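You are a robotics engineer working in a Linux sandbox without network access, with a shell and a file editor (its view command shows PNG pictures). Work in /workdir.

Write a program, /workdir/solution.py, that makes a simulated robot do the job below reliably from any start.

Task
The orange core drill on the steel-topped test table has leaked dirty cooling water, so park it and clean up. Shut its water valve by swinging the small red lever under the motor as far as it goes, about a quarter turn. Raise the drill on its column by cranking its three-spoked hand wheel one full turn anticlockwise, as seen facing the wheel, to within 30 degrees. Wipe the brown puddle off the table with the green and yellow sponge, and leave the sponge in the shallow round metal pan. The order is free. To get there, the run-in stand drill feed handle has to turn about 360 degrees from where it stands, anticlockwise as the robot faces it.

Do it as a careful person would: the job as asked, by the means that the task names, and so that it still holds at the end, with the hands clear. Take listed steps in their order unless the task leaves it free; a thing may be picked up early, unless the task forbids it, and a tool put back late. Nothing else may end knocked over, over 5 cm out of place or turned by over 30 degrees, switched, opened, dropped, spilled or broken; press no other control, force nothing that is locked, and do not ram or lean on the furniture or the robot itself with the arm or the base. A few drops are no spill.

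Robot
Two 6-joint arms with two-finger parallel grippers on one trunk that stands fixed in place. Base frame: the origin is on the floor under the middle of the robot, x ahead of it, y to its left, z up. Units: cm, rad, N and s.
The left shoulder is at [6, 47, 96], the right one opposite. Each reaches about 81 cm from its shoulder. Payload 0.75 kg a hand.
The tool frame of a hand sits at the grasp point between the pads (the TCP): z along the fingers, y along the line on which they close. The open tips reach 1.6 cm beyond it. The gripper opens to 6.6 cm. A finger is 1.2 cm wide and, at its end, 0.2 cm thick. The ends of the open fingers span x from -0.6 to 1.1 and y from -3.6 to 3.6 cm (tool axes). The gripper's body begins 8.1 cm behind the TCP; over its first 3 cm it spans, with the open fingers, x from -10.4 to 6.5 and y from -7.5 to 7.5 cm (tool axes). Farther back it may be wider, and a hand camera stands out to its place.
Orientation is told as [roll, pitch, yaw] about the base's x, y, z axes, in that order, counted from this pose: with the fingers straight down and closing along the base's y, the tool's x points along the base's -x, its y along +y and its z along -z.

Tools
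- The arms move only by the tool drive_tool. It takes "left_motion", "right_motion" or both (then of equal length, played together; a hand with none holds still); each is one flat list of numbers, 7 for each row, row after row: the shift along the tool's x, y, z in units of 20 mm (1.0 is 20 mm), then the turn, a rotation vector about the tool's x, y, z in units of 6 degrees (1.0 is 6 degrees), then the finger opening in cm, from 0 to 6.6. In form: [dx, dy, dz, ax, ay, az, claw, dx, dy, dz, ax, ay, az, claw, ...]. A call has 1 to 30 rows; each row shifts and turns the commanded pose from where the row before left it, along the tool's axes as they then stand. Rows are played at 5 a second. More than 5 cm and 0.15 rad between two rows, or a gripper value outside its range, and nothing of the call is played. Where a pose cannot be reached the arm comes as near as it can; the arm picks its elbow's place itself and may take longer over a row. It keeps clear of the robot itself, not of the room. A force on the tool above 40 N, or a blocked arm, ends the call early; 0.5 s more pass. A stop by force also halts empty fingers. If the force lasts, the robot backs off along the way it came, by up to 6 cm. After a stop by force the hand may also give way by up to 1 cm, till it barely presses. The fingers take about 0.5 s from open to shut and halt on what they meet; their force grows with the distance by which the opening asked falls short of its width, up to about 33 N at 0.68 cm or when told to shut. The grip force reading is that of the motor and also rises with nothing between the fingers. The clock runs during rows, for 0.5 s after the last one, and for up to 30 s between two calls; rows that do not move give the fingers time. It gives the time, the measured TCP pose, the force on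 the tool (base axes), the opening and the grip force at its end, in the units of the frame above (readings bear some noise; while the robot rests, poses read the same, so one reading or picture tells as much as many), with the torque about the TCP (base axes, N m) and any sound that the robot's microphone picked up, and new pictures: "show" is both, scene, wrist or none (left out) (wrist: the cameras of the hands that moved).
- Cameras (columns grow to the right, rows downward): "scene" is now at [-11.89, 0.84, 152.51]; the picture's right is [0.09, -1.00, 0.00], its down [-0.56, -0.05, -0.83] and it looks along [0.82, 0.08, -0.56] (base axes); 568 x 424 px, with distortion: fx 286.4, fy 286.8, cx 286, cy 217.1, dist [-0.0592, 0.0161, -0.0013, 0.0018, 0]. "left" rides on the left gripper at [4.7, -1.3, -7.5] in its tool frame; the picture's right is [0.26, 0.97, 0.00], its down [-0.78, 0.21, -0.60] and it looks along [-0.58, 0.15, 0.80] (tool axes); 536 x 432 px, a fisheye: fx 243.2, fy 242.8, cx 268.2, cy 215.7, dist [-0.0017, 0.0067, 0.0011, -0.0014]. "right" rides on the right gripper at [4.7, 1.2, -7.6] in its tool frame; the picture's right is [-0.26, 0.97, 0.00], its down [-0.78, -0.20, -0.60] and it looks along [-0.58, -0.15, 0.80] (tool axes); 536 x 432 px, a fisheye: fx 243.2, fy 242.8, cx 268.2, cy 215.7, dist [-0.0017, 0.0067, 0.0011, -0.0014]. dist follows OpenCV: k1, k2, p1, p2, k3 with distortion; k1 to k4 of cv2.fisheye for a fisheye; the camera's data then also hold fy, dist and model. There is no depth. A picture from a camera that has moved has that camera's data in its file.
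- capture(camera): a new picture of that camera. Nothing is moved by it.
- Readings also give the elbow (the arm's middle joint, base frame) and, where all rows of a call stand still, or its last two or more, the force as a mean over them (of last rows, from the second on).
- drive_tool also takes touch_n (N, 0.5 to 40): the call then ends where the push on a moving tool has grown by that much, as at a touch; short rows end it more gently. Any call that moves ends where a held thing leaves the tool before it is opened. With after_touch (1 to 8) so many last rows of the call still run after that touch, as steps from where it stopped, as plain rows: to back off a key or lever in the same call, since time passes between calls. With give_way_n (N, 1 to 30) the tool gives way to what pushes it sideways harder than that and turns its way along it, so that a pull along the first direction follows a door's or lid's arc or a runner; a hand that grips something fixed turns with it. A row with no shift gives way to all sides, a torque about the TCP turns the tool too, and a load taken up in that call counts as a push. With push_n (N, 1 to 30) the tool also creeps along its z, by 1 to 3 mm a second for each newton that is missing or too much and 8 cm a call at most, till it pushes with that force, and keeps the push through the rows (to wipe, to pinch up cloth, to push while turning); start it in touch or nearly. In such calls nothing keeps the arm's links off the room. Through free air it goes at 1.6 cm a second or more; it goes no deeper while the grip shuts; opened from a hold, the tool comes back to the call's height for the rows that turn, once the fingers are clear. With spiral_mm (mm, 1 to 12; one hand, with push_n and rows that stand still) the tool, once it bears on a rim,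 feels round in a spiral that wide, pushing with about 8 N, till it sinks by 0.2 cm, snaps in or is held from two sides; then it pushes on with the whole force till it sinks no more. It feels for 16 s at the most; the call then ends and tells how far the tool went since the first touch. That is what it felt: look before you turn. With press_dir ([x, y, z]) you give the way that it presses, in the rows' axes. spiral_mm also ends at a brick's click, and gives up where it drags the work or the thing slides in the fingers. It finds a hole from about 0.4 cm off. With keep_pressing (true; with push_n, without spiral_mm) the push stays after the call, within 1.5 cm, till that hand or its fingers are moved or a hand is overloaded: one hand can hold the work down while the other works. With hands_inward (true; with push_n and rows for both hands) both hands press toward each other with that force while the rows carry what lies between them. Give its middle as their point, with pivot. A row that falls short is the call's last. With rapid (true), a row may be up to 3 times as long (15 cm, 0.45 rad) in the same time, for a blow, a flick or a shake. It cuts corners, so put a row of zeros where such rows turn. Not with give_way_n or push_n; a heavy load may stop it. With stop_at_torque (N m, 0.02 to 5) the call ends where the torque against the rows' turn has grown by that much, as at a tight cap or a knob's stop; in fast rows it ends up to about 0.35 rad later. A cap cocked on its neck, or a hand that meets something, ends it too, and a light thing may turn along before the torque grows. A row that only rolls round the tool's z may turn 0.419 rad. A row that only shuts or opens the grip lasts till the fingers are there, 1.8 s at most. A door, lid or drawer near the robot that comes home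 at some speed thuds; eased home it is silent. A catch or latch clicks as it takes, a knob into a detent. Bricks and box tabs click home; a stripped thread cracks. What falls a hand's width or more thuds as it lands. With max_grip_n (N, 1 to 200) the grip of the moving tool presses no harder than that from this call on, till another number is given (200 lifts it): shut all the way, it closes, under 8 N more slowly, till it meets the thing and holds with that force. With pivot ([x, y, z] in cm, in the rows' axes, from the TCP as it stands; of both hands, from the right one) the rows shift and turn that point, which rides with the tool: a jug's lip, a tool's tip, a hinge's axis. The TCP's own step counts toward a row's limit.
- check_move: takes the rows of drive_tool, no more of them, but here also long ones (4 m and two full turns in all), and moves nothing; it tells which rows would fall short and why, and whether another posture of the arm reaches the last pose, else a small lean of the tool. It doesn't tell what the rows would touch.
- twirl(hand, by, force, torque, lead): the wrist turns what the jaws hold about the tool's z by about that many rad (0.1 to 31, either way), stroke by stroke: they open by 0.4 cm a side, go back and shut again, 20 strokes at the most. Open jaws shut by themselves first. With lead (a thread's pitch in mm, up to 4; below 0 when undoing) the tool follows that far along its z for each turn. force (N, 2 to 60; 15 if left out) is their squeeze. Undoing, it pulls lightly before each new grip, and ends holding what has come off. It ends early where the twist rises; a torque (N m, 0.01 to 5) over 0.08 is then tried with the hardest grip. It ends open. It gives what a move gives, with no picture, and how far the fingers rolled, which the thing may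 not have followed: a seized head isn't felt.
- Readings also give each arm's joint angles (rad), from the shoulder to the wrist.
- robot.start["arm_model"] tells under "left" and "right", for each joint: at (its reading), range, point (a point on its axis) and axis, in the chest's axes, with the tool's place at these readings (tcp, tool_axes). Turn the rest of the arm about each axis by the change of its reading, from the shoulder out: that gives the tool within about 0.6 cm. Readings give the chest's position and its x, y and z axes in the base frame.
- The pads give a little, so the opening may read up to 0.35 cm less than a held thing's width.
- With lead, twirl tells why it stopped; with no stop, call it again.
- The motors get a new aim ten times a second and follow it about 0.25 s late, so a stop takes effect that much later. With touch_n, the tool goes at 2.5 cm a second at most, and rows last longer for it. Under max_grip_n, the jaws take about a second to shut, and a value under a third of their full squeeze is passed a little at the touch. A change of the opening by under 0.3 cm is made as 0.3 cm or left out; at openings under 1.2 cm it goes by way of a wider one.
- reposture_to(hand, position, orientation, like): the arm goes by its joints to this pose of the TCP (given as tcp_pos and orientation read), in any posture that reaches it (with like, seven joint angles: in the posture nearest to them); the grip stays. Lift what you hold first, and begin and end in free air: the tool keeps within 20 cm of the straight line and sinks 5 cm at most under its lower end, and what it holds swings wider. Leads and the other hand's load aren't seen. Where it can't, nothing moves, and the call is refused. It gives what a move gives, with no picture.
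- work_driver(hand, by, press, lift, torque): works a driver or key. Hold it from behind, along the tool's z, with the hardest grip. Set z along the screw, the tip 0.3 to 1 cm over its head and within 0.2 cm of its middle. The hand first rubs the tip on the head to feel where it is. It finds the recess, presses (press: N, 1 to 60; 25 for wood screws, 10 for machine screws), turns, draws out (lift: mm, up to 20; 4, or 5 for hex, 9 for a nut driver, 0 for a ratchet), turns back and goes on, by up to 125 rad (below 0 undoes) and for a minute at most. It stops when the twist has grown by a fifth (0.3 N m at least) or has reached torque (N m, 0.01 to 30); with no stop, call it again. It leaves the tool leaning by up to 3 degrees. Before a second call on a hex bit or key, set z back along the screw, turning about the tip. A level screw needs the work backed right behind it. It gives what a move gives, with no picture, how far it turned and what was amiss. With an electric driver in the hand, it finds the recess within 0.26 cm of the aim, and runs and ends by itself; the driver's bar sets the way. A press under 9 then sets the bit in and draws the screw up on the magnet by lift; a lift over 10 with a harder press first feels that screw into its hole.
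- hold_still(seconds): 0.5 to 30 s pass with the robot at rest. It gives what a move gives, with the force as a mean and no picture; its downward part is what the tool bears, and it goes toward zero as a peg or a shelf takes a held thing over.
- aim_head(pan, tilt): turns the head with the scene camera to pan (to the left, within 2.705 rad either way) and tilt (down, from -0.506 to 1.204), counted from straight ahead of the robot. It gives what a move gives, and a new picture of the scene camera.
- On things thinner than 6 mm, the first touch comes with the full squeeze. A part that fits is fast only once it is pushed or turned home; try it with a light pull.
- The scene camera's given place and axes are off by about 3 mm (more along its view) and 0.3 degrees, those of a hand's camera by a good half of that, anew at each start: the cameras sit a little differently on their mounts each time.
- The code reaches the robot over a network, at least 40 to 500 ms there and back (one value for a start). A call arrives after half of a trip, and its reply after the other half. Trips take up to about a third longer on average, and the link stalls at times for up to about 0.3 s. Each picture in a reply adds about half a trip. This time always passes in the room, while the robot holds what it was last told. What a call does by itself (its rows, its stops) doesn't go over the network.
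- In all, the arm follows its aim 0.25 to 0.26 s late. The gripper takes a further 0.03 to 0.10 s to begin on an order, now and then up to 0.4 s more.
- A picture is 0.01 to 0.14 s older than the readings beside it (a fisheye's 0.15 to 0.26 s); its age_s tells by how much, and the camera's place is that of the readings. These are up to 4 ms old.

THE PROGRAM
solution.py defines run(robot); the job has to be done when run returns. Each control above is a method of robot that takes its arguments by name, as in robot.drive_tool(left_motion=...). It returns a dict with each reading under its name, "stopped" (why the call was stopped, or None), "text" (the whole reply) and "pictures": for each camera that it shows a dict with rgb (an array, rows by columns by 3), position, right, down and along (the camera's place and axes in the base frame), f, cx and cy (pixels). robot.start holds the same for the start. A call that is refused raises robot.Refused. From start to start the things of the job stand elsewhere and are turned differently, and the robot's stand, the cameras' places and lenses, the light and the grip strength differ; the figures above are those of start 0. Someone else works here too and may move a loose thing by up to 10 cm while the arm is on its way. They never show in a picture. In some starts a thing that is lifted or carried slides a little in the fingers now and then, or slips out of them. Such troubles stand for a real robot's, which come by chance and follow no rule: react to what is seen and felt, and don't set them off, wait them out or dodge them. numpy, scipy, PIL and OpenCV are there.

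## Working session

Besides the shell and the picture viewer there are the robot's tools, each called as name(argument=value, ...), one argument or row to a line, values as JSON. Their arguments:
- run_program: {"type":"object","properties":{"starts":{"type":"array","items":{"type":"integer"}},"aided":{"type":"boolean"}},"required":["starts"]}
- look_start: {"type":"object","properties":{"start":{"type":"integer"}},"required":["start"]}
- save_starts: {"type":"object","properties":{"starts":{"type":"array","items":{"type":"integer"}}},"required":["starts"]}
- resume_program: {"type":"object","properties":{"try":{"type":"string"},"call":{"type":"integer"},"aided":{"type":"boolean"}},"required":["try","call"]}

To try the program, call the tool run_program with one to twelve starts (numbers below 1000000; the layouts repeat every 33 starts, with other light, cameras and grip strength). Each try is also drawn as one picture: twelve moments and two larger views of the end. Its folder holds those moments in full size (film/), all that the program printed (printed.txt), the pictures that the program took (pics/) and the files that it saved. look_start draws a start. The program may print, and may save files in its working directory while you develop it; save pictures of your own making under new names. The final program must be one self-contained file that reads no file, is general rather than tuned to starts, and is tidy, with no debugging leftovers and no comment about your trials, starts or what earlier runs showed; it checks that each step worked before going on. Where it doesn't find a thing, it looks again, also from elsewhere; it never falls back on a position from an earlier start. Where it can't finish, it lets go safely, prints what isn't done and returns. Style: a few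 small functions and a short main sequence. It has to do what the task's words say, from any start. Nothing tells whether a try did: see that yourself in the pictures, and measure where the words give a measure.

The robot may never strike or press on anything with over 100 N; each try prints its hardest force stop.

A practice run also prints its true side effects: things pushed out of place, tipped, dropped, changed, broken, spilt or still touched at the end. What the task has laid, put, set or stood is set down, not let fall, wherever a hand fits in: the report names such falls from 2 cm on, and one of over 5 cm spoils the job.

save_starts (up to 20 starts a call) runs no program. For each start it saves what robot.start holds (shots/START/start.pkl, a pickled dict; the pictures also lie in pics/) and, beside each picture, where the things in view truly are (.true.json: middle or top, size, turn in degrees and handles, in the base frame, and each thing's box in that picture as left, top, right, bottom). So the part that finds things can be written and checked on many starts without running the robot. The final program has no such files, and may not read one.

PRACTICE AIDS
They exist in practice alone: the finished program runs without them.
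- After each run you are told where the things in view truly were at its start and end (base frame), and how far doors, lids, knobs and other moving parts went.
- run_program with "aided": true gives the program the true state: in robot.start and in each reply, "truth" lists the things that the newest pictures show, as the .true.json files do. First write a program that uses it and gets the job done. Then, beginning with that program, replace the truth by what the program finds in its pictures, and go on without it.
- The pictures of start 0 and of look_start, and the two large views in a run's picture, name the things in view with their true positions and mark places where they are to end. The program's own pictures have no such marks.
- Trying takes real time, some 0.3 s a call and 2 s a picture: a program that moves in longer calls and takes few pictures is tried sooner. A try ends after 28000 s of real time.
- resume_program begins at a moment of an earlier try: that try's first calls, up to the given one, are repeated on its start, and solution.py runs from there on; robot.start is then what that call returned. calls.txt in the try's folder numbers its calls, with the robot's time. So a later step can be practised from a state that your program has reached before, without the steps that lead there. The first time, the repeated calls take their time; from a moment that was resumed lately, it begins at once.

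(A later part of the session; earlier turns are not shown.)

```bash
cd /workdir; cat src/p1* src/p2* src/p3*
```

```text
"""Park the core drill (wheel and valve), wipe up its leak and leave the sponge in the pan.

Units are cm, rad and N. Poses are 4x4 matrices in the bench frame: its origin is on the floor under the
hand wheel's shaft, x runs along that shaft into the bench, y to the left and z up.
"""
from contextlib import suppress

import cv2
import numpy as np
from scipy.ndimage import map_coordinates, maximum_filter1d
from scipy.optimize import least_squares
from scipy.sparse.csgraph import dijkstra
from scipy.spatial.transform import Rotation

X, Y, Z = 0, 1, 2
DEG = np.pi / 180
inv, norm = np.linalg.inv, np.linalg.norm


class Failed(Exception):
    """A step could not be done."""


# ---------------------------------------------------------------- geometry

def turn(axis, angle):
    """Rotations about one axis, one for each angle."""
    T = np.tile(np.eye(4), np.shape(angle) + (1, 1))
    i, j = (axis + 1) % 3, (axis + 2) % 3
    T[..., i, i] = T[..., j, j] = np.cos(angle)
    T[..., j, i], T[..., i, j] = np.sin(angle), -np.sin(angle)
    return T


def xyz(x=0.0, y=0.0, z=0.0):
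    return np.stack(np.broadcast_arrays(x, y, z), -1).astype(float)


def shift(by):
    T = np.tile(np.eye(4), np.shape(by)[:-1] + (1, 1))
    T[..., :3, 3] = by
    return T


def lifted(poses, height):
    return shift(xyz(z=height)) @ poses


def spin(vector):
    T = np.eye(4)
    T[:3, :3] = Rotation.from_rotvec(vector).as_matrix()
    return T


def twist(T):
    """The rotation vector of a pose."""
    return Rotation.from_matrix(T[..., :3, :3]).as_rotvec()


def angles_of(T):
    """The roll, pitch and yaw of a pose."""
    yaw = np.arctan2(T[Y, X], T[X, X])
    rest = turn(Z, -yaw) @ T
    return [float(a) for a in (np.arctan2(-rest[Y, Z], rest[Y, Y]), np.arctan2(-rest[Z, X], rest[X, X]), yaw)]


def place(T):
    return T[..., :3, 3]


def carry(T, points):
    """Points (n, 3) given in the frames T."""
    return points @ T[..., :3, :3].swapaxes(-1, -2) + T[..., None, :3, 3]


def unit(vectors):
    return vectors / norm(vectors, axis=-1, keepdims=True)


def frame(origin, z, about_y):
    """Frames with that z axis and a y axis as near the given one as can be."""
    x = unit(np.cross(about_y, z))
    T = shift(origin + 0 * x)
    T[..., :3, :3] = np.stack(np.broadcast_arrays(x, np.cross(unit(z), x), unit(z)), -1)
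    return T


def wrap(angle, period):
    return (angle + period / 2) % period - period / 2


def grid(*ranges):
    """All combinations of the values, as one flat array for each range."""
    return [g.ravel() for g in np.meshgrid(*ranges, indexing="ij")]


def between(A, B, step):
    """Poses on the straight way from A to B, about step cm apart."""
    w = twist(inv(A) @ B)
    n = int(max(norm(place(B) - place(A)), 32 * norm(w)) / step) + 1
    return [shift((place(B) - place(A)) * s) @ A @ spin(w * s) for s in np.arange(1, n + 1) / n]


# ---------------------------------------------------------------- the bench and what stands on it

TOP = 72.0
NEAR, FAR, RIGHT, LEFT = -29.7, 32.4, -62.6, 61.4
HUB_Z, RISE = 108.5, 8.8 / (2 * np.pi)
GRIP = shift(xyz(-11.9, 0, 15.5)) @ turn(Y, -12 * DEG)
PIVOT = xyz(-1.6, -8.8, 94.2)
LEVER_OPEN, LEVER_SHUT = 10 * DEG, 90 * DEG
SPONGE = xyz(9.4, 6.35, 3.2)
PAN_RADIUS, PAN_HEIGHT = 7.0, 3.0

# Solids are boxes (x from, x to, y from, y to, z from, z to) grown by a radius.
FIXTURES = np.array([
    [NEAR, FAR, RIGHT, LEFT, 0, TOP, 0],  # table
    [0, 22, 34, 58.5, TOP, 89.5, 0],  # control box
    [-1.0, 0, 52.1, 52.1, 77.8, 77.8, 1.8],  # power switch
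    [-1.0, 0, 40.4, 40.4, 77.8, 77.8, 1.8],  # volts dial
    [3, 16, 24, 32.5, TOP, 93, 0],  # socket and plug
    [24, FAR, 20, 58, TOP, 106, 0],  # back board
    [-2, 25, 10, 31, TOP, 75, 0],  # cord
    [-8, 8, -9.5, 9.5, TOP, 80, 0],  # foot of the stand
    [-3, 3, 1.5, 8.5, TOP, 155, 0],  # column
    [-3, 25, -58, -17, TOP, 82, 0],  # goggles and ear muffs
])
CARRIAGE = np.array([
    [-4.5, 4.5, -6, 13, 99, 119, 0],  # slide and its lock
    [-3, 3, -5, 1, 110, 125, 0],  # switch
    [0, 0, -13.5, -13.5, 103, 126, 7],  # motor
    [0, 0, -13.8, -13.8, 93.3, 97, 3.3],  # neck
    [0, 0, -13.8, -13.8, 86, 91, 1.5],  # spindle
    [-8.5, -4, 0, 0, HUB_Z, HUB_Z, 1.8],  # hub
])
TRUNK = np.array([[-40, 17.5, -60.5, 60.5, 77.3, 83.3, 1], [-14, 6, 42, 52, 83, 91, 1],
                  [-14, 6, -52, -42, 83, 91, 1], [-30, -8, -12, 12, 83, 160, 1]])


def balls(centres, radius):
    return np.c_[np.repeat(centres, 2, axis=1), np.broadcast_to(radius, len(centres))]


def gap(points, solids):
    """The distance from each point to the nearest solid."""
    beyond = np.maximum(solids[:, 0:6:2] - points[..., None, :], points[..., None, :] - solids[:, 1:6:2])
    return (norm(np.maximum(beyond, 0), axis=-1) + np.minimum(beyond.max(-1), 0) - solids[:, 6]).min(-1)


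class Bench:
    """Where the bench stands, how its wheel stood and how far that has been turned, and what lies on it."""

    def __init__(self, pose, mount=np.eye(4)):
        self.pose, self.mount = pose, mount
        self.phase = self.turned = 0.0
        self.pan = self.sponge = self.puddle = None
        self.wiped = False

    def carriage(self, turned=None):
        return shift(xyz(z=RISE * (self.turned if turned is None else turned)))

    def spoke(self, index, turned):
        """The frame of a spoke's grip: z outward along the spoke, y the way that raises the drill."""
        angle = self.phase + 120 * DEG * index + turned
        return shift(xyz(z=HUB_Z)) @ self.carriage(turned) @ turn(X, -angle) @ GRIP

    def solids(self, turned=None, without=()):
        turned = self.turned if turned is None else turned
        found = [FIXTURES, CARRIAGE + RISE * turned * np.array([0, 0, 0, 0, 1, 1, 0])]
        along = np.array([-11.5, -9, -6.5, -4.5, -2.5, -0.5, 1.7])
        found += [balls(carry(self.spoke(i, turned), xyz(z=along)), 1.2) for i in range(3) if i not in without]
        if self.pan is not None and "pan" not in without:
            round_ = np.arange(0, 360, 18) * DEG
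            found.append(balls(self.pan + xyz(PAN_RADIUS * np.cos(round_), PAN_RADIUS * np.sin(round_), 2.4), 0.7))
        if self.sponge is not None and "sponge" not in without:
            found.append(balls(carry(self.sponge, xyz(*grid([-3, 0, 3], [-1.5, 1.5]))), 1.7))
        return np.vstack(found)


# ---------------------------------------------------------------- arms

ELBOW, FOREARM, HAND = xyz(6, 0, 30), 30.0, 20.0
LOW = np.array([-175, -104, 2, -175, -105, -175]) * DEG
HIGH = np.array([175, 70, 178, 175, 126, 175]) * DEG
STIFFNESS = np.array([190, 160, 260, 70, 120, 50]) * 100.0
LAG_UP, LAG_DOWN = np.array([[0.1, -0.5, 0.25, 0, 0, 0], [-0.15, -1.7, -0.6, 0, 0, 0]]) * DEG
SWEEP = np.array([60, 60, 45, 15, 20, 10])
UPPER_ARM = np.array([[0, 0, 0, 0, 0, 18, 5.2]])
RANDOM = np.random.default_rng(0)
WIDE = 6.6
TIP = shift(xyz(0.25, 0, 1.6))
BACK, STAND_OFF, REACH = shift(xyz(z=[-7, -5, HAND]))


def links(q):
    """The frames of the upper arm, the forearm and the tool, seen from the shoulder."""
    upper = turn(Z, q[..., 0]) @ turn(Y, q[..., 1])
    fore = upper @ shift(ELBOW) @ turn(Y, q[..., 2])
    wrist = fore @ shift(xyz(z=FOREARM)) @ turn(Z, q[..., 3]) @ turn(Y, q[..., 4]) @ turn(Z, q[..., 5])
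    return upper, fore, wrist @ shift(xyz(z=HAND))


def slack(q):
    """How far postures keep from the joints' ends, a stretched elbow, a straight wrist and the waist's axis."""
    ends = np.minimum(q - LOW - np.array([0, 0, 30, 0, 0, 0]) * DEG, HIGH - q).min(-1)
    outreach = norm(place(links(q)[2] @ inv(REACH))[..., :2], axis=-1)
    return np.nan_to_num(np.min([ends, np.abs(q[..., 4]) - 8 * DEG, outreach * 1.5 * DEG], 0), nan=-1.0)


def find_way(start, goal, free_share):
    """Postures from start to goal, found by growing a tree at random from each till they meet; None if they don't."""
    def grow(tree, target):
        branch = tree[norm((np.array([branch[-1] for branch in tree]) - target) * SWEEP, axis=1).argmin()]
        share = free_share(branch[-1], target)
        tip = target if share == 1 else branch[-1] + 0.7 * share * (target - branch[-1])
        if share > 0 and (slack(tip) > 4 * DEG or tip is start or tip is goal):
            tree.append(branch + [tip])

    trees = [[start]], [[goal]]
    for _ in range(800):
        small, large = sorted(trees, key=len)
        grow(large, small[-1][-1])
        if large[-1][-1] is small[-1][-1]:
            return trees[0][-1] + trees[1][-1][-2::-1]
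        via = small[RANDOM.integers(len(small))][-1] + RANDOM.uniform(0.1, 0.9) * RANDOM.normal(size=6)
        grow(small, np.clip(via, LOW + 8 * DEG, HIGH - 8 * DEG))
    return None


def shortened(way, free_share):
    """The way with its corners cut, from either end in turn."""
    for _ in range(4):
        spots = [q for leg in zip(way, way[1:]) for q in np.linspace(*leg, 5)[1:]]
        spots = [q for q in spots[:-1] if slack(q) > 4 * DEG] + way[-1:]
        way = way[:1]
        while spots:
            k = next((k for k in range(len(spots) - 1, 0, -1) if free_share(way[-1], spots[k]) == 1), 0)
            way, spots = way + [spots[k]], spots[k + 1:]
        way.reverse()
    return way


def hand_balls(opening, side):
    """Balls (x, y, z, radius) that cover a hand, in its tool frame."""
    z = np.array([1.1, 0, -1.3, -2.8, -4.5, -6.5])
    thick = np.minimum(0.2 + 0.5 * (1.6 - z), 4)
    fingers = [np.c_[xyz(0.25, s * (opening + thick) / 2, z), np.maximum(thick / 2, 0.5)] for s in (-1, 1)]
    rail = [[0, y, -9.8, 2.2] for y in (-5.8, -3, 0, 3, 5.8)]
    rest = [[4.7, -1.3 * side, -8.3, 2.1], [-8, 0, -10.7, 3.0], [-4.5, 0, -12.5, 2.2],
            [0, 0, -13, 3.3], [0, 0, -16.5, 3.3], [0, 0, -20, 3.3]]
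    return np.vstack(fingers + [rail, rest])


class Arm:
    """One arm: its kinematics, its clearance from the bench, and the pose that it was last told."""

    def __init__(self, robot, bench, name):
        self.robot, self.bench, self.name = robot, bench, name
        self.side = 1 if name == "left" else -1
        self.signs = np.array([-self.side, 1, 1, -self.side, 1, -self.side])
        shoulder = np.add(robot.start["chest position"], robot.start["arm_model"][name]["point"][1])
        self.shoulder = inv(bench.pose) @ shift(shoulder)
        self.claw, self.balked = WIDE, np.empty((0, 6))
        self.read(robot.start)
        self.aim, self.home = self.pose, self.q
        self.mount = fit_mount(robot.start["pictures"][name], bench.pose @ self.pose, self.side)

    def read(self, reply):
        tilt = Rotation.from_euler("xyz", reply[self.name + "_orientation"]).as_rotvec()
        self.pose = inv(self.bench.pose) @ shift(reply[self.name + "_tcp_pos"]) @ spin(tilt) @ turn(Y, np.pi)
        self.q = np.delete(reply[self.name + "_joint angles"], 2) * self.signs
        self.opening, self.reply = reply[self.name + "_opening"], reply
        self.stopped = reply["stopped"] or ("out of reach" if "out of reach" in reply["text"] else None)

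    def tool(self, q):
        return self.shoulder @ links(q)[2]

    def joints(self, poses, way=None):
        """Joint angles for tool poses, the wrist bent that way (1, -1 or as now); NaN where out of reach."""
        way = way or np.copysign(1, self.q[4])
        T = inv(self.shoulder) @ poses
        x, y, z = np.moveaxis(place(T) - HAND * T[..., :3, Z], -1, 0)
        upper, offset = norm(ELBOW), np.arctan2(ELBOW[X], ELBOW[Z])
        cosine = (x * x + y * y + z * z - upper ** 2 - FOREARM ** 2) / (2 * upper * FOREARM)
        bend = np.arccos(np.where(np.abs(cosine) <= 1, cosine, np.nan))
        waist = np.arctan2(y, x)
        lean = np.arctan2(np.hypot(x, y), z) - np.arctan2(FOREARM * np.sin(bend), upper + FOREARM * np.cos(bend))
        W = way * turn(Y, -lean - bend) @ turn(Z, -waist) @ T
        wrist = way * np.arccos(np.clip(way * W[..., 2, 2], -1, 1))
        return np.stack([waist, lean - offset, bend + offset, np.arctan2(W[..., 1, 2], W[..., 0, 2]),
                         wrist, np.arctan2(W[..., 2, 1], -W[..., 2, 0])], -1)

    def straining(self, pose, force):
        """The aim that makes the soft joints push with this force while the tool is held at the pose."""
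        q = self.joints(pose)
        levers = (place(self.tool(q + 1e-4 * np.eye(6))) - place(self.tool(q))) / 1e-4
        return self.tool(q + levers @ force / STIFFNESS)

    def clearance(self, q, solids, opening, beyond=2.0):
        """The room round the arm in each posture; what lies beyond that depth in the tool may touch."""
        upper, fore, tool = (self.shoulder @ T for T in links(q))
        hand = hand_balls(opening, self.side)
        hand = hand[hand[:, Z] < beyond]
        points = np.concatenate([carry(upper, xyz([0, 0, 0, 6], 0, [18, 24, 30, 30])),
                                 carry(fore, xyz(z=[5, 10, 15, 20, 25])), carry(tool, hand[:, :3])], -2)
        radii = np.r_[np.full(9, 3.8), hand[:, 3]]
        own = np.minimum(gap(carry(self.bench.pose, points), TRUNK), norm(points - place(self.shoulder), axis=-1) - 6)
        folded = gap(carry(inv(upper) @ tool, hand[:, :3]), UPPER_ARM) - hand[:, 3]
        return np.minimum((np.minimum(gap(points, solids), own) - radii).min(-1), folded.min(-1))

    def ease(self, paths, way=None):
        """The postures along each path of poses, and the least slack on it.

        That is below 0 where the path cannot be followed, or passes a posture that the arm has failed to get to."""
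        q = self.joints(paths, way)
        smooth = np.abs(np.diff(q, axis=-2)).max((-1, -2), initial=0) < 60 * DEG
        balked = (np.abs(q[..., None, :5] - self.balked[:, :5]) < 4 * DEG).all(-1).any((-1, -2))
        return q, np.where(smooth & ~balked, slack(q).min(-1), -1.0)

    def rate(self, paths, solids, opening, beyond=2.0, way=None):
        """How freely each path can be followed: 1 with ease and room to spare, 0 or less not at all."""
        q, spare = self.ease(paths, way)
        room = np.full(len(paths), -1.0)
        for k in np.flatnonzero(spare > 0):
            room[k] = self.clearance(q[k], solids, opening, beyond).min()
        margins = np.clip([spare / (25 * DEG), room / 2.5], -1, 1)
        return margins.min(0) * (0.8 + 0.2 * margins.max(0))

    def route(self, goal):
        """The postures on a way to the goal that keeps clear of all; near its ends, as clear as those are."""
        def free_share(a, b):
            q = np.linspace(a, b, int(np.abs(b - a) @ SWEEP / 2.5) + 2)[1:]
            wanted = [spare - 0.3 + 0.15 * norm(place(self.tool(q)) - end, axis=-1) for end, spare in ends]
            clear = self.clearance(q, solids, self.claw) >= np.minimum(room, np.minimum(*wanted))
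            return np.cumprod(clear).mean()

        solids = self.bench.solids()
        ends = [(place(self.tool(q)), self.clearance(q, solids, self.claw)) for q in (self.q, goal)]
        for room in (3.5, 2.8, 2.1, 1.4):
            way = find_way(self.q, goal, free_share)
            if way is not None:
                return shortened(way, free_share)
        raise Failed(f"no free way for the {self.name} arm")

    def play(self, poses, claw=None, **options):
        """Drives the tool through the poses, one row each. Tells whether it ran without a stop."""
        self.claw = self.claw if claw is None else claw
        for first in range(0, len(poses), 30):
            aims = np.array([self.aim, *poses[first:first + 30]])
            steps = inv(aims[:-1]) @ aims[1:]
            rows = np.c_[place(steps) / 2, twist(steps) / (6 * DEG), np.full(len(steps), self.claw)]
            self.read(self.robot.drive_tool(**{self.name + "_motion": rows.ravel().tolist()}, **options))
            self.aim = self.pose if self.stopped else aims[-1]
            if self.stopped:
                return False
        return True

    def glide(self, *goals, step=1.5, **options):
        """Straight moves from one pose to the next."""
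        if not np.isfinite(goals).all():
            raise Failed(f"out of the {self.name} arm's reach")
        legs = zip((self.aim,) + goals, goals)
        return self.play([pose for a, b in legs for pose in between(a, b, step)], **options)

    def grip(self, claw):
        self.play([self.aim] * 3, claw)

    def pointing(self, goal):
        """The aim that brings the tool to the goal's place by swinging the hand about the wrist."""
        reach = place(REACH @ inv(self.pose) @ goal)
        return self.aim @ inv(REACH) @ spin(np.cross([0, 0, 1], unit(reach))) @ shift(xyz(z=norm(reach)))

    def lag_toward(self, target):
        """How far the aim has to lead each joint, against its sag and friction, on the way to a posture."""
        lag, miss = np.nan_to_num(self.joints(self.aim) - self.q), target - self.q
        lag = np.where(miss > 0.2 * DEG, np.maximum(lag, LAG_UP), lag)
        return np.where(miss < -0.2 * DEG, np.minimum(lag, LAG_DOWN), lag)

    def move(self, goal, within=0.3, step=1.2):
        """Brings the tool itself, rather than its aim, to the goal."""
        target = self.joints(goal)
        for _ in range(6):
            off, askew = place(inv(self.pose) @ goal), np.abs(target - self.q)[3:].max() > 8 * DEG
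            if norm(off) < within and not askew:
                return True
            sideways = abs(off[Z]) < within and norm(off) < 1 and not askew
            aim = self.pointing(goal) if sideways else self.tool(target + self.lag_toward(target))
            if not norm(place(aim) - place(goal)) < 5 or not (self.glide(aim, step=step) or "held" in self.stopped):
                break
        return norm(place(goal) - place(self.pose)) < 2 * within

    def swing(self, q):
        """Goes to a posture nearby, by the joints or else by rows along the same way. Tells whether it got there."""
        goal = self.bench.pose @ self.tool(q) @ turn(Y, -np.pi)
        try:
            self.read(self.robot.reposture_to(hand=self.name, like=np.insert(q * self.signs, 2, 0).tolist(),
                                              position=place(goal).tolist(), orientation=angles_of(goal)))
            self.aim = self.pose if self.stopped else self.tool(q)
        except self.robot.Refused:
            self.glide(*self.tool(np.linspace(self.q, q, 12)[1:]))
        return not self.stopped and np.abs(self.q - q).max() < 15 * DEG

    def travel(self, goal, way=None):
        """Goes through free air to a pose."""
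        target = self.joints(goal, way)
        if not slack(target) > -5 * DEG:
            raise Failed(f"out of the {self.name} arm's reach")
        for stride in (30, 22, 15, 10):
            vias, stops = self.route(target), []
            for a, b in zip(vias, vias[1:]):
                leg = np.linspace(a, b, int(norm((b - a) * SWEEP) / stride) + 2)[1:-1]
                stops += [*leg[np.abs(leg[:, 4]) > 15 * DEG], b]
            if all(map(self.swing, stops)):
                return
        self.balked = np.vstack([self.balked, target])
        raise Failed(f"the {self.name} arm did not get where it was sent")

    def let_go(self):
        """Opens the fingers and draws them clear: straight up from the table, else back the way they point."""
        if place(self.pose)[Z] < TOP + 8:
            up = self.joints(lifted(self.pose, [0.3, 5]))
            eased, clear = self.tool(up + self.lag_toward(up[1]))
            self.glide(eased, step=0.6)  # the hand drifts as the joints reverse: let that be over before it opens
            self.grip(WIDE)
            self.glide(clear, step=0.5)
        else:
            self.grip(WIDE)
            if self.clearance(self.q, self.bench.solids(), WIDE) < 0.5:
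                self.move(self.pose @ STAND_OFF, 0.8)

    def go_home(self):
        if np.abs(self.q - self.home).max() > 5 * DEG:
            self.travel(self.tool(self.home), 1)
# ---------------------------------------------------------------- seeing

class View:
    """A picture with the pose of its camera, in the given frame."""

    def __init__(self, picture, base=np.eye(4), mount=np.eye(4)):
        self.picture, self.rgb = picture, picture["rgb"].astype(np.float32)
        given = np.eye(4)
        given[:3] = np.transpose([picture[key] for key in ("right", "down", "along", "position")])
        self.pose = inv(base) @ given @ mount

    def colours(self, points):
        """The red, green and blue seen toward each point; NaN where that is outside the picture."""
        p, k = self.picture, self.picture["dist"]
        x, y, z = np.moveaxis((points - place(self.pose)) @ self.pose[:3, :3], -1, 0)
        off = np.arctan2(np.hypot(x, y), z)
        if p["model"] == "fisheye":
            scale = np.polyval([k[3], k[2], k[1], k[0], 1], off ** 2) * off / (np.hypot(x, y) + 1e-9)
            u, v = x * scale, y * scale
        else:
            x, y = x / np.maximum(z, 1e-3), y / np.maximum(z, 1e-3)
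            r2 = x * x + y * y
            scale = np.polyval([k[4], k[1], k[0], 1], r2)
            u = x * scale + 2 * k[2] * x * y + k[3] * (r2 + 2 * x * x)
            v = y * scale + 2 * k[3] * x * y + k[2] * (r2 + 2 * y * y)
        at = np.where(off < 62 * DEG, [p["fy"] * v + p["cy"], p["f"] * u + p["cx"]], -9)
        return np.array([map_coordinates(self.rgb[..., c], at, order=1, cval=np.nan) for c in range(3)])


def patches(plane, mask):
    """The points of each patch of the plane that the mask marks, filled out to its hull; largest first."""
    mask = np.uint8(mask)
    outlines = cv2.findContours(cv2.morphologyEx(mask, cv2.MORPH_OPEN, np.ones((5, 5))), cv2.RETR_EXTERNAL,
                                cv2.CHAIN_APPROX_SIMPLE)[0]
    return sorted((plane[cv2.fillConvexPoly(0 * mask, cv2.convexHull(o), 1) > 0] for o in outlines), key=len)[::-1]


def oblong(points):
    """The middle, the long way, the length and the width of a flat, four-sided patch."""
    middle, ways = points.mean(0), np.linalg.eigh(np.cov(points.T))[1][:, 1:]
    a, b, c, _ = cv2.boxPoints(cv2.minAreaRect(np.float32((points - middle) @ ways))) @ ways.T
    sides = unit(np.array(sorted([a - b, c - b], key=norm, reverse=True)))
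    return middle, sides[0], *np.sqrt(12) * (points @ sides.T).std(0)


def fit_outline(view, pose, edges, shade, leeway, reaches):
    """Moves a frame till its edges (pairs of ends, clockwise as seen) lie where the shade rises most steeply outward.

    Gives the frame and the share of the outline that was found."""
    starts, ends = np.moveaxis(edges, 1, 0)
    points, along = np.vstack(np.linspace(starts, ends, 20)), np.tile(ends - starts, (20, 1))
    eye, focal = place(view.pose), view.picture["f"]

    def moved(x):
        return pose @ shift(x[:3]) @ spin(x[3:])

    def normals(x):
        return unit(np.cross(carry(moved(x), points) - eye, along @ moved(x)[:3, :3].T))

    def misfit(x):
        return np.r_[(normals(x) * rays).sum(1)[sharp] * focal / 0.7, x / leeway]

    x = np.zeros(6)
    for reach in reaches:
        pixels = np.arange(-reach, reach, 0.25)[:, None, None]
        across = unit(carry(moved(x), points) - eye) + pixels * normals(x) / focal
        level = shade(*view.colours(eye + across))
        rise = np.nan_to_num(level[12:] - level[:-12])
        rays, sharp = across[rise.argmax(0) + 6, np.arange(len(points))], rise.max(0) > 1
        fit = least_squares(misfit, x, loss="cauchy", x_scale=leeway)
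        x = fit.x
    return moved(x), (np.abs(fit.fun[:-6]) < 2).sum() / len(points)


def fit_mount(picture, tool, side):
    """The error of a hand camera's mount, from where it shows the open fingers."""
    edges = xyz([[-0.43, -0.16], [1.14, 2.36], [-0.36, -1.16], [2.06, 0.97]],
                side * np.array([[-3.35], [-3.35], [3.35], [3.35]]), [[-2.5, 1], [1, -2.5], [1, -2.5], [-2.5, 1]])
    view = View(picture, tool)
    fingers, _ = fit_outline(view, np.eye(4), edges[:, ::side], lambda r, g, b: 4 * np.log(r + g + b + 40),
                             np.repeat([0.3, 0.003], 3), (16, 6))
    return inv(view.pose) @ inv(fingers) @ view.pose


def scene_view(robot, bench):
    return View(robot.capture(camera="scene")["pictures"]["scene"], bench.pose, bench.mount)


def hand_view(arm):
    return View(arm.robot.capture(camera=arm.name)["pictures"][arm.name], arm.bench.pose, arm.mount)


def table_edges():
    """Points along the free edges of the table top, and the way inward from each."""
    sides = [((NEAR, RIGHT), (NEAR, LEFT), (1, 0)), ((FAR, RIGHT), (FAR, 15), (-1, 0)),
             ((NEAR, RIGHT), (FAR, RIGHT), (0, 1)), ((NEAR, LEFT), (0, LEFT), (0, -1))]
    rows = np.array([[*p, TOP, *inward, 0] for a, b, inward in sides
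                     for p in np.linspace(a, b, int(norm(np.subtract(a, b))))[2:-2]])
    return rows[:, :3], rows[:, 3:]


def rough_bench(view):
    """x, y and yaw of the bench, from the outline of its bright top seen from above."""
    edge, inward = table_edges()
    floor = xyz(*np.meshgrid(np.arange(-100, 200), np.arange(-150, 150), indexing="ij"), TOP)
    above = np.nan_to_num(np.clip(view.colours(floor).min(0), 60, 160), nan=110)
    matches = []
    for yaw in np.arange(-80, 81, 2) * DEG:
        outline = np.zeros((151, 151), np.float32)
        for depth in (-3, -1.5, 1.5, 3):
            cells = np.round(carry(turn(Z, yaw), edge + depth * inward)).astype(int) + 75
            np.add.at(outline, (cells[:, X], cells[:, Y]), np.sign(depth))
        match = cv2.filter2D(above, -1, outline)
        matches.append((match.max(), *floor.reshape(-1, 3)[match.argmax(), :2], yaw))
    return max(matches)[1:]


def fit_bench(picture):
    """The bench, with the error of the scene camera's mount fitted to the table's edges; None if not seen."""
    edge, inward = table_edges()
    given = View(picture).pose

    def guess(x):
        tilt = spin(x[3] * given[:3, X] + x[4] * np.cross(given[:3, X], [0, 0, 1]))
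        true = shift(place(given) + xyz(z=x[5])) @ tilt @ shift(-place(given)) @ given
        return Bench(shift(xyz(*x[:2])) @ turn(Z, x[2]), inv(given) @ true)

    def misfit(x):
        bench = guess(x)
        camera = inv(bench.pose) @ given @ bench.mount
        normal = np.cross(edge - place(camera), np.cross(inward, [0, 0, 1]))
        off = (normal * (rays @ camera[:3, :3].T)).sum(1) / norm(normal, axis=1) / norm(rays, axis=1)
        return np.r_[off[sharp] * picture["f"] / 0.5, x[3:] / [0.008, 0.008, 0.6]]

    x = np.r_[rough_bench(View(picture)), 0, 0, 0]
    for reach in (3, 1.5, 1.5):
        view = View(picture, guess(x).pose, guess(x).mount)
        across = edge[:, None] + np.arange(-reach - 0.3, reach + 0.3, 0.05)[:, None] * inward[:, None]
        light = view.colours(across).min(0)
        rise = np.nan_to_num(light[:, 12:] - light[:, :-12])
        sharp = rise.max(1) > 35
        rays = carry(inv(view.pose), across[np.arange(len(edge)), rise.argmax(1) + 6])
        fit = least_squares(misfit, x, loss="cauchy")
        x = fit.x
    return guess(x) if (np.abs(fit.fun[:-3]) < 2).sum() > 0.4 * len(edge) else None
```

```bash
cd /workdir; cat src/p4* src/p5* src/p6*
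```

```text
# ---------------------------------------------------------------- the hand wheel

FULL_TURN = 357 * DEG
BRACE, CLASP, LOOSE = 15.0, 1.6, 2.0


def spoke_outline(view, spokes):
    """How plainly the picture shows both edges of a spoke, a steel rod with a black grip, in each frame."""
    along = np.arange(-10.5, 2.1, 0.5)
    radius = np.where(along > -3.3, 1.05, 0.6)[:, None]
    centres = carry(spokes, xyz(z=along))
    sight = centres - place(view.pose)
    side = unit(np.cross(spokes[..., None, :3, Z], sight))
    blur = 0.17 + 0.003 * norm(sight, axis=-1, keepdims=True)
    edges = []
    for sign in (-1, 1):
        inner, outer = (np.sqrt(view.colours(centres + sign * side * (radius + b))) for b in (-blur, blur))
        plain = np.where(along > -3.3, np.clip(11 - inner.max(0), -1, 3) / 3, 1)
        edges.append(np.nan_to_num(np.minimum(norm(inner - outer, axis=0) / 5, 1) * plain).mean(-1))
    return np.minimum(*edges) + np.add(*edges) / 2


def seen_turn(view, bench, indices, doubt):
    """How far the wheel has been turned, by where these spokes' grips are seen; None if they are not."""
    angles, aside = grid(bench.turned + np.arange(-doubt, doubt, 0.5 * DEG), np.arange(-1.6, 1.7, 0.4))
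    match = np.mean([spoke_outline(view, bench.spoke(i, angles) @ shift(xyz(y=aside))) for i in indices], 0)
    return (angles + aside / GRIP[Z, 3])[match.argmax()] if match.max() > 0.8 else None


def swung(wrist, spokes):
    """The poses of a hand that reaches from one wrist point to each of the spokes."""
    reach, outward = place(spokes) - wrist, spokes[..., :3, Z]
    across = reach - outward * (reach * outward).sum(-1, keepdims=True)
    z = across + outward * np.sqrt(HAND ** 2 - (across * across).sum(-1, keepdims=True))
    return frame(wrist + z, z, np.cross(outward, z))


def plan_stroke(arm):
    """The spoke, end angle, wrist point and wrist bend for a stroke that the wrist can make alone."""
    bench, plans = arm.bench, []
    left = FULL_TURN - bench.turned
    for index, share, way in zip(*grid(range(3), [1, 0.75, 0.5, 0.25], [-1, 1])):
        angles = bench.turned + np.linspace(0, share * left / np.ceil(left / (140 * DEG)), 13)
        wrist = place(bench.carriage(angles[7])) + xyz(-24.7, 0, HUB_Z + 0.4)
        path = swung(wrist, bench.spoke(index, np.r_[angles, angles[-1] + 12 * DEG]))
        q, spare = arm.ease(np.r_[[path[0] @ BACK], path, [path[-2] @ BACK]], way)
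        if spare > 0:
            room = min(arm.clearance(q[k + 1], bench.solids(angles[k], [index]), WIDE) for k in range(13))
            rightward = -place(path)[:, Y].mean() / GRIP[Z, 3]
            worth = angles[-1] - angles[0] + min(spare, 25 * DEG) + 0.3 * rightward - 0.05 * np.abs(q[0] - arm.q).max()
            plans += [(worth, index, angles[-1], wrist, way)] if room > 1 else []
    if not plans:
        raise Failed("no spoke of the hand wheel is within reach")
    return max(plans, key=lambda plan: plan[0])[1:]


def crank(arm, index, turned, until):
    """Turns the wheel by the gripped spoke: the wrist swings it round while the big joints brace.

    After a stop by force the hold is loosened, so that the pads can slide along the spoke."""
    bench, lead, stalls, ran = arm.bench, 2 * DEG, 0, True
    wrist = place(arm.pose @ inv(REACH))
    while turned < until - 3 * DEG and stalls < 4 and arm.opening > arm.claw + 0.07:
        angles = np.linspace(turned, min(turned + 24 * DEG, until), 6)[1:]
        forces = BRACE * bench.spoke(index, angles)[:, :3, Y]
        aims = map(arm.straining, swung(wrist, bench.spoke(index, angles + lead)), forces)
        ran = arm.glide(*aims, step=1.8, claw=arm.claw if ran else LOOSE)
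        near = turned + np.arange(-30, 60, 0.5) * DEG
        now = near[norm(place(bench.spoke(index, near)) - place(arm.pose), axis=1).argmin()]
        lead = min(lead + 0.7 * (angles[-1] - now), 14 * DEG) if ran else lead
        stalls = 0 if now > turned + 2 * DEG else stalls + 1
        bench.turned = turned = now
    arm.glide(shift(xyz(z=1)) @ arm.pose)


def stroke(arm):
    """Grips a spoke, cranks it as far as the wrist allows and lets go."""
    bench = arm.bench
    index, until, wrist, way = plan_stroke(arm)
    ready = swung(wrist, bench.spoke(index, bench.turned)) @ BACK
    arm.travel(ready, way)
    arm.move(ready, 1.0)
    turned = seen_turn(hand_view(arm), bench, [index], 8 * DEG) or bench.turned
    if arm.move(swung(wrist, bench.spoke(index, turned)), 0.5):
        arm.grip(CLASP)
        crank(arm, index, turned, until)
        arm.grip(WIDE)
    elif arm.stopped == "out of reach":
        arm.balked = np.vstack([arm.balked, arm.joints(ready, way)])
    arm.glide(arm.aim @ BACK)


def raise_drill(arm):
    """Cranks the wheel stroke by stroke, till it is seen to have made its full turn."""
    bench = arm.bench
    for _ in range(9):
        bench.turned = seen_turn(scene_view(arm.robot, bench), bench, range(3), 30 * DEG) or bench.turned
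        if bench.turned > FULL_TURN - 12 * DEG:
            break
        stroke(arm)
    if abs(bench.turned - FULL_TURN) > 25 * DEG:
        raise Failed(f"the hand wheel has turned {bench.turned / DEG:.0f} degrees instead of 360")
# ---------------------------------------------------------------- the water valve

LEVER_LENGTH = 5.4
ENTRY, CONTACT = xyz(0, -2.4, -4.5), xyz(0, -1.5, -3.6)


def seen_lever(view, pivot):
    """The pivot and the angle of the lever, the purest red near the expected pivot; None if not seen."""
    plane = pivot + xyz(0, *np.meshgrid(np.arange(-7, 13, 0.07), np.arange(-11, 6, 0.07)))
    red, green, blue = view.colours(plane)
    orange = np.where(red > 1.4 * np.maximum(green, blue) + 45, (green - blue) / (red + 1), 1)
    purest = min(np.quantile(orange, 0.008), 0.05)
    for middle, along, length, width in map(oblong, patches(plane, orange < purest + 0.03)):
        along *= np.sign(along[Y] - along[Z])
        found = middle + (middle - place(view.pose)) * (LEVER_LENGTH / length - 1) - 2.15 * along
        if 4 < length < 7 and 0.7 < width < 2 and abs(found - pivot)[Z] < 2.5:
            return found, np.arctan2(along[Y], -along[Z])
    return None


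def lever_path(pivot, start, end, facing):
    """The poses in which the shut fingers come behind the lever and follow it from one angle to the other."""
    arc = carry(turn(X, np.linspace(start, end, 8)), CONTACT[None])[:, 0]
    return shift(pivot + np.vstack([carry(turn(X, start), ENTRY), arc])) @ facing @ shift(xyz(x=-0.25))


def lever_look(pivot, facing, back=0.0):
    """The pose from which the hand's camera looks at the lever."""
    return lever_path(pivot, 30 * DEG, LEVER_SHUT, facing)[1] @ STAND_OFF @ shift(xyz(z=-back))


def plan_push(arm, pivot):
    """The tool's orientation and the wrist's bend for pushing the lever round."""
    plans, solids, leans = [], arm.bench.solids(), np.arange(-30, 31, 15) * DEG
    for yaw, pitch, roll, way in zip(*grid(leans, leans, 2 * leans, [-1, 1])):
        facing = turn(Z, yaw) @ turn(Y, pitch) @ frame(xyz(), xyz(x=1), xyz(y=-1)) @ turn(Z, roll)
        path = lever_path(pivot, LEVER_OPEN, LEVER_SHUT, facing)
        q, spare = arm.ease(np.r_[[lever_look(pivot, facing, 1), path[0] @ STAND_OFF], path], way)
        if spare > 0:
            room = min(arm.clearance(q, solids, 0, beyond=-5).min(), 3)
            worth = 3 * min(spare, 20 * DEG) + 0.25 * room - 0.8 * norm([yaw, pitch, roll / 2]) + 0.02 * way * arm.q[4]
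            plans += [(worth, facing, way)] if room > 1 else []
    if not plans:
        raise Failed("the water valve is out of reach")
    return max(plans, key=lambda plan: plan[0])[1:]


def push_lever(arm, path):
    arm.grip(0)
    arm.move(path[0] @ shift(xyz(z=-2.5)), 0.4)
    if arm.move(path[0], 0.45):
        swing = [arm.pointing(pose) for pose in path[1:]]
        arm.glide(*swing, step=0.6)
        arm.glide(swing[3])
    arm.glide(arm.aim @ STAND_OFF)
    arm.grip(WIDE)


def shut_valve(arm):
    """Pushes the lever round till it is seen at the end of its swing, or near it and going no farther."""
    pivot, angles = PIVOT + place(arm.bench.carriage()), []
    facing, way = plan_push(arm, pivot)
    arm.travel(lever_look(pivot, facing, 1), way)
    for attempt in range(8):
        arm.move(lever_look(pivot, facing), 0.7)
        seen = seen_lever(hand_view(arm), pivot)
        if seen is None:
            pivot = pivot + (xyz(-0.5, 2, -1.5) if attempt % 2 else xyz(-0.5, -2, 1))
            continue
        centred, (pivot, angle) = norm(seen[0] - pivot) < 1.5, seen
        if centred:
            angles.append(angle)
            slant = angles[0] - LEVER_OPEN  # the hand camera's own roll shows in the open lever's angle
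            shut = LEVER_SHUT + (slant if abs(slant) < 8 * DEG else 0)
            stuck = len(angles) > 1 and angle < angles[-2] + 1.5 * DEG
            if angle > shut - (8 if stuck else 2) * DEG:
                return
            push_lever(arm, lever_path(pivot, angle, shut + 30 * DEG, facing))
    raise Failed("the water valve is not shut")
# ---------------------------------------------------------------- finding the sponge, the pan and the puddle

def front_of_table(z, step):
    return xyz(*np.meshgrid(np.arange(NEAR - 4, 3, step), np.arange(10, LEFT + 6, step), indexing="ij"), z)


def seen_sponge(view):
    """The frame of the sponge, x along it, from its green top; None if not seen."""
    plane = front_of_table(TOP + SPONGE[Z], 0.1)
    red, green, blue = view.colours(plane)
    for points in patches(plane, (2 * green - red - blue > 0.48 * green + 7) & (green > 1.25 * red)):
        middle, along, length, width = oblong(points)
        sponge, sight = turn(Z, np.arctan2(along[Y], along[X])), middle - place(view.pose)
        across = unit(np.cross(sight, [0, 0, 1]))
        scale = norm(across @ sponge[:3, :3] * SPONGE) / (np.sqrt(12) * (points @ across).std())
        if 0.7 < scale < 1.25 and 8.4 < length * scale < 12.5 and 5.6 < width * scale < 9:
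            return shift(middle + sight * (scale - 1) * (norm(sight) < 25) - xyz(z=SPONGE[Z] / 2)) @ sponge
    return None


def fit_sponge(view, sponge):
    """The frame of the sponge, tilt included, from the outline of its green layer."""
    outward = xyz([1, 0, -1, 0], [0, 1, 0, -1])
    in_view = outward @ place(inv(sponge) @ view.pose) > np.abs(outward) @ SPONGE / 2
    sunk = np.where(in_view[:, None], xyz(z=0.7), 0.06 * outward + xyz(z=0.1))
    middles = (outward + xyz(z=1)) * SPONGE / 2 - sunk
    edges = middles[:, None] + np.cross([0, 0, 1], outward)[:, None] * SPONGE * [[0.38], [-0.38]]
    sponge, share = fit_outline(view, sponge, edges[:, ::-1], lambda r, g, b: -np.maximum(g - np.maximum(r, b), 0) / 8,
                                np.repeat([3, 0.1], 3), (25, 12, 6))
    if share < 0.6:
        raise Failed("the sponge does not lie as expected")
    return sponge


def rim_match(view, middles):
    """How well the pan's bright rim shows, for each of these places for the middle of its floor."""
    round_, radii = np.arange(0, 360, 5)[:, None] * DEG, PAN_RADIUS + np.array([-0.7, -0.15, 0.4])
    rings, match = xyz(radii * np.cos(round_), radii * np.sin(round_), PAN_HEIGHT), []
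    for some in np.array_split(middles, 20):
        colours = view.colours(some[:, None, None] + rings)
        grey = np.where(colours.min(0) > 0.6 * colours.max(0) + 15, colours.min(0), np.nan)
        inner, rim, outer = np.moveaxis(np.log(grey + 20) / 0.12, -1, 0)
        match.append(np.nan_to_num(np.clip([rim - inner, rim - outer], -1, 1)).mean((0, 2)))
    return np.concatenate(match)


def seen_pan(view):
    """The middle of the pan's floor; None if not seen."""
    middles = xyz(*grid(np.arange(NEAR, -6, 0.3), np.arange(25, LEFT, 0.3)), TOP)
    match = rim_match(view, middles)
    return middles[match.argmax()] if match.max() > 0.28 else None


def pan_offset(view, expected):
    """How far the pan is from its expected place, where the held sponge hides it unless it has been moved."""
    offsets = xyz(*grid(*[np.arange(-9, 9.1, 0.25)] * 2, [-1, -0.5, 0, 0.5, 1]))
    match = rim_match(view, expected + offsets) - 0.01 * norm(offsets, axis=1)
    return offsets[match.argmax()] * xyz(1, 1) if match.max() > 0.14 else xyz()


def seen_stains(view):
    """The patches of the table top that are tinted brown, largest first; the sponge's yellow is left out."""
    plane = front_of_table(TOP, 0.15)
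    red, _, blue = view.colours(plane)
    steel = (gap(plane + xyz(z=3), FIXTURES) > 2.9) & (gap(plane, FIXTURES[:1]) < 0.1) & (red > 70)
    tint = (red - blue) / (red + 20)
    tint -= np.median(tint[steel])
    foam = cv2.dilate(np.uint8((tint > 0.47) & (red > 70)), np.ones((25, 25))) > 0
    brown = cv2.morphologyEx(np.uint8(steel & ~foam & (tint > 0.09)), cv2.MORPH_OPEN, np.ones((5, 5)))
    return patches(plane, cv2.morphologyEx(brown, cv2.MORPH_CLOSE, np.ones((11, 11))))  # closed across the glints


def seen_puddle(view):
    """Points of the puddle, the one large stain; None if not seen."""
    return next((stain for stain in seen_stains(view) if len(stain) > 1200), None)
```

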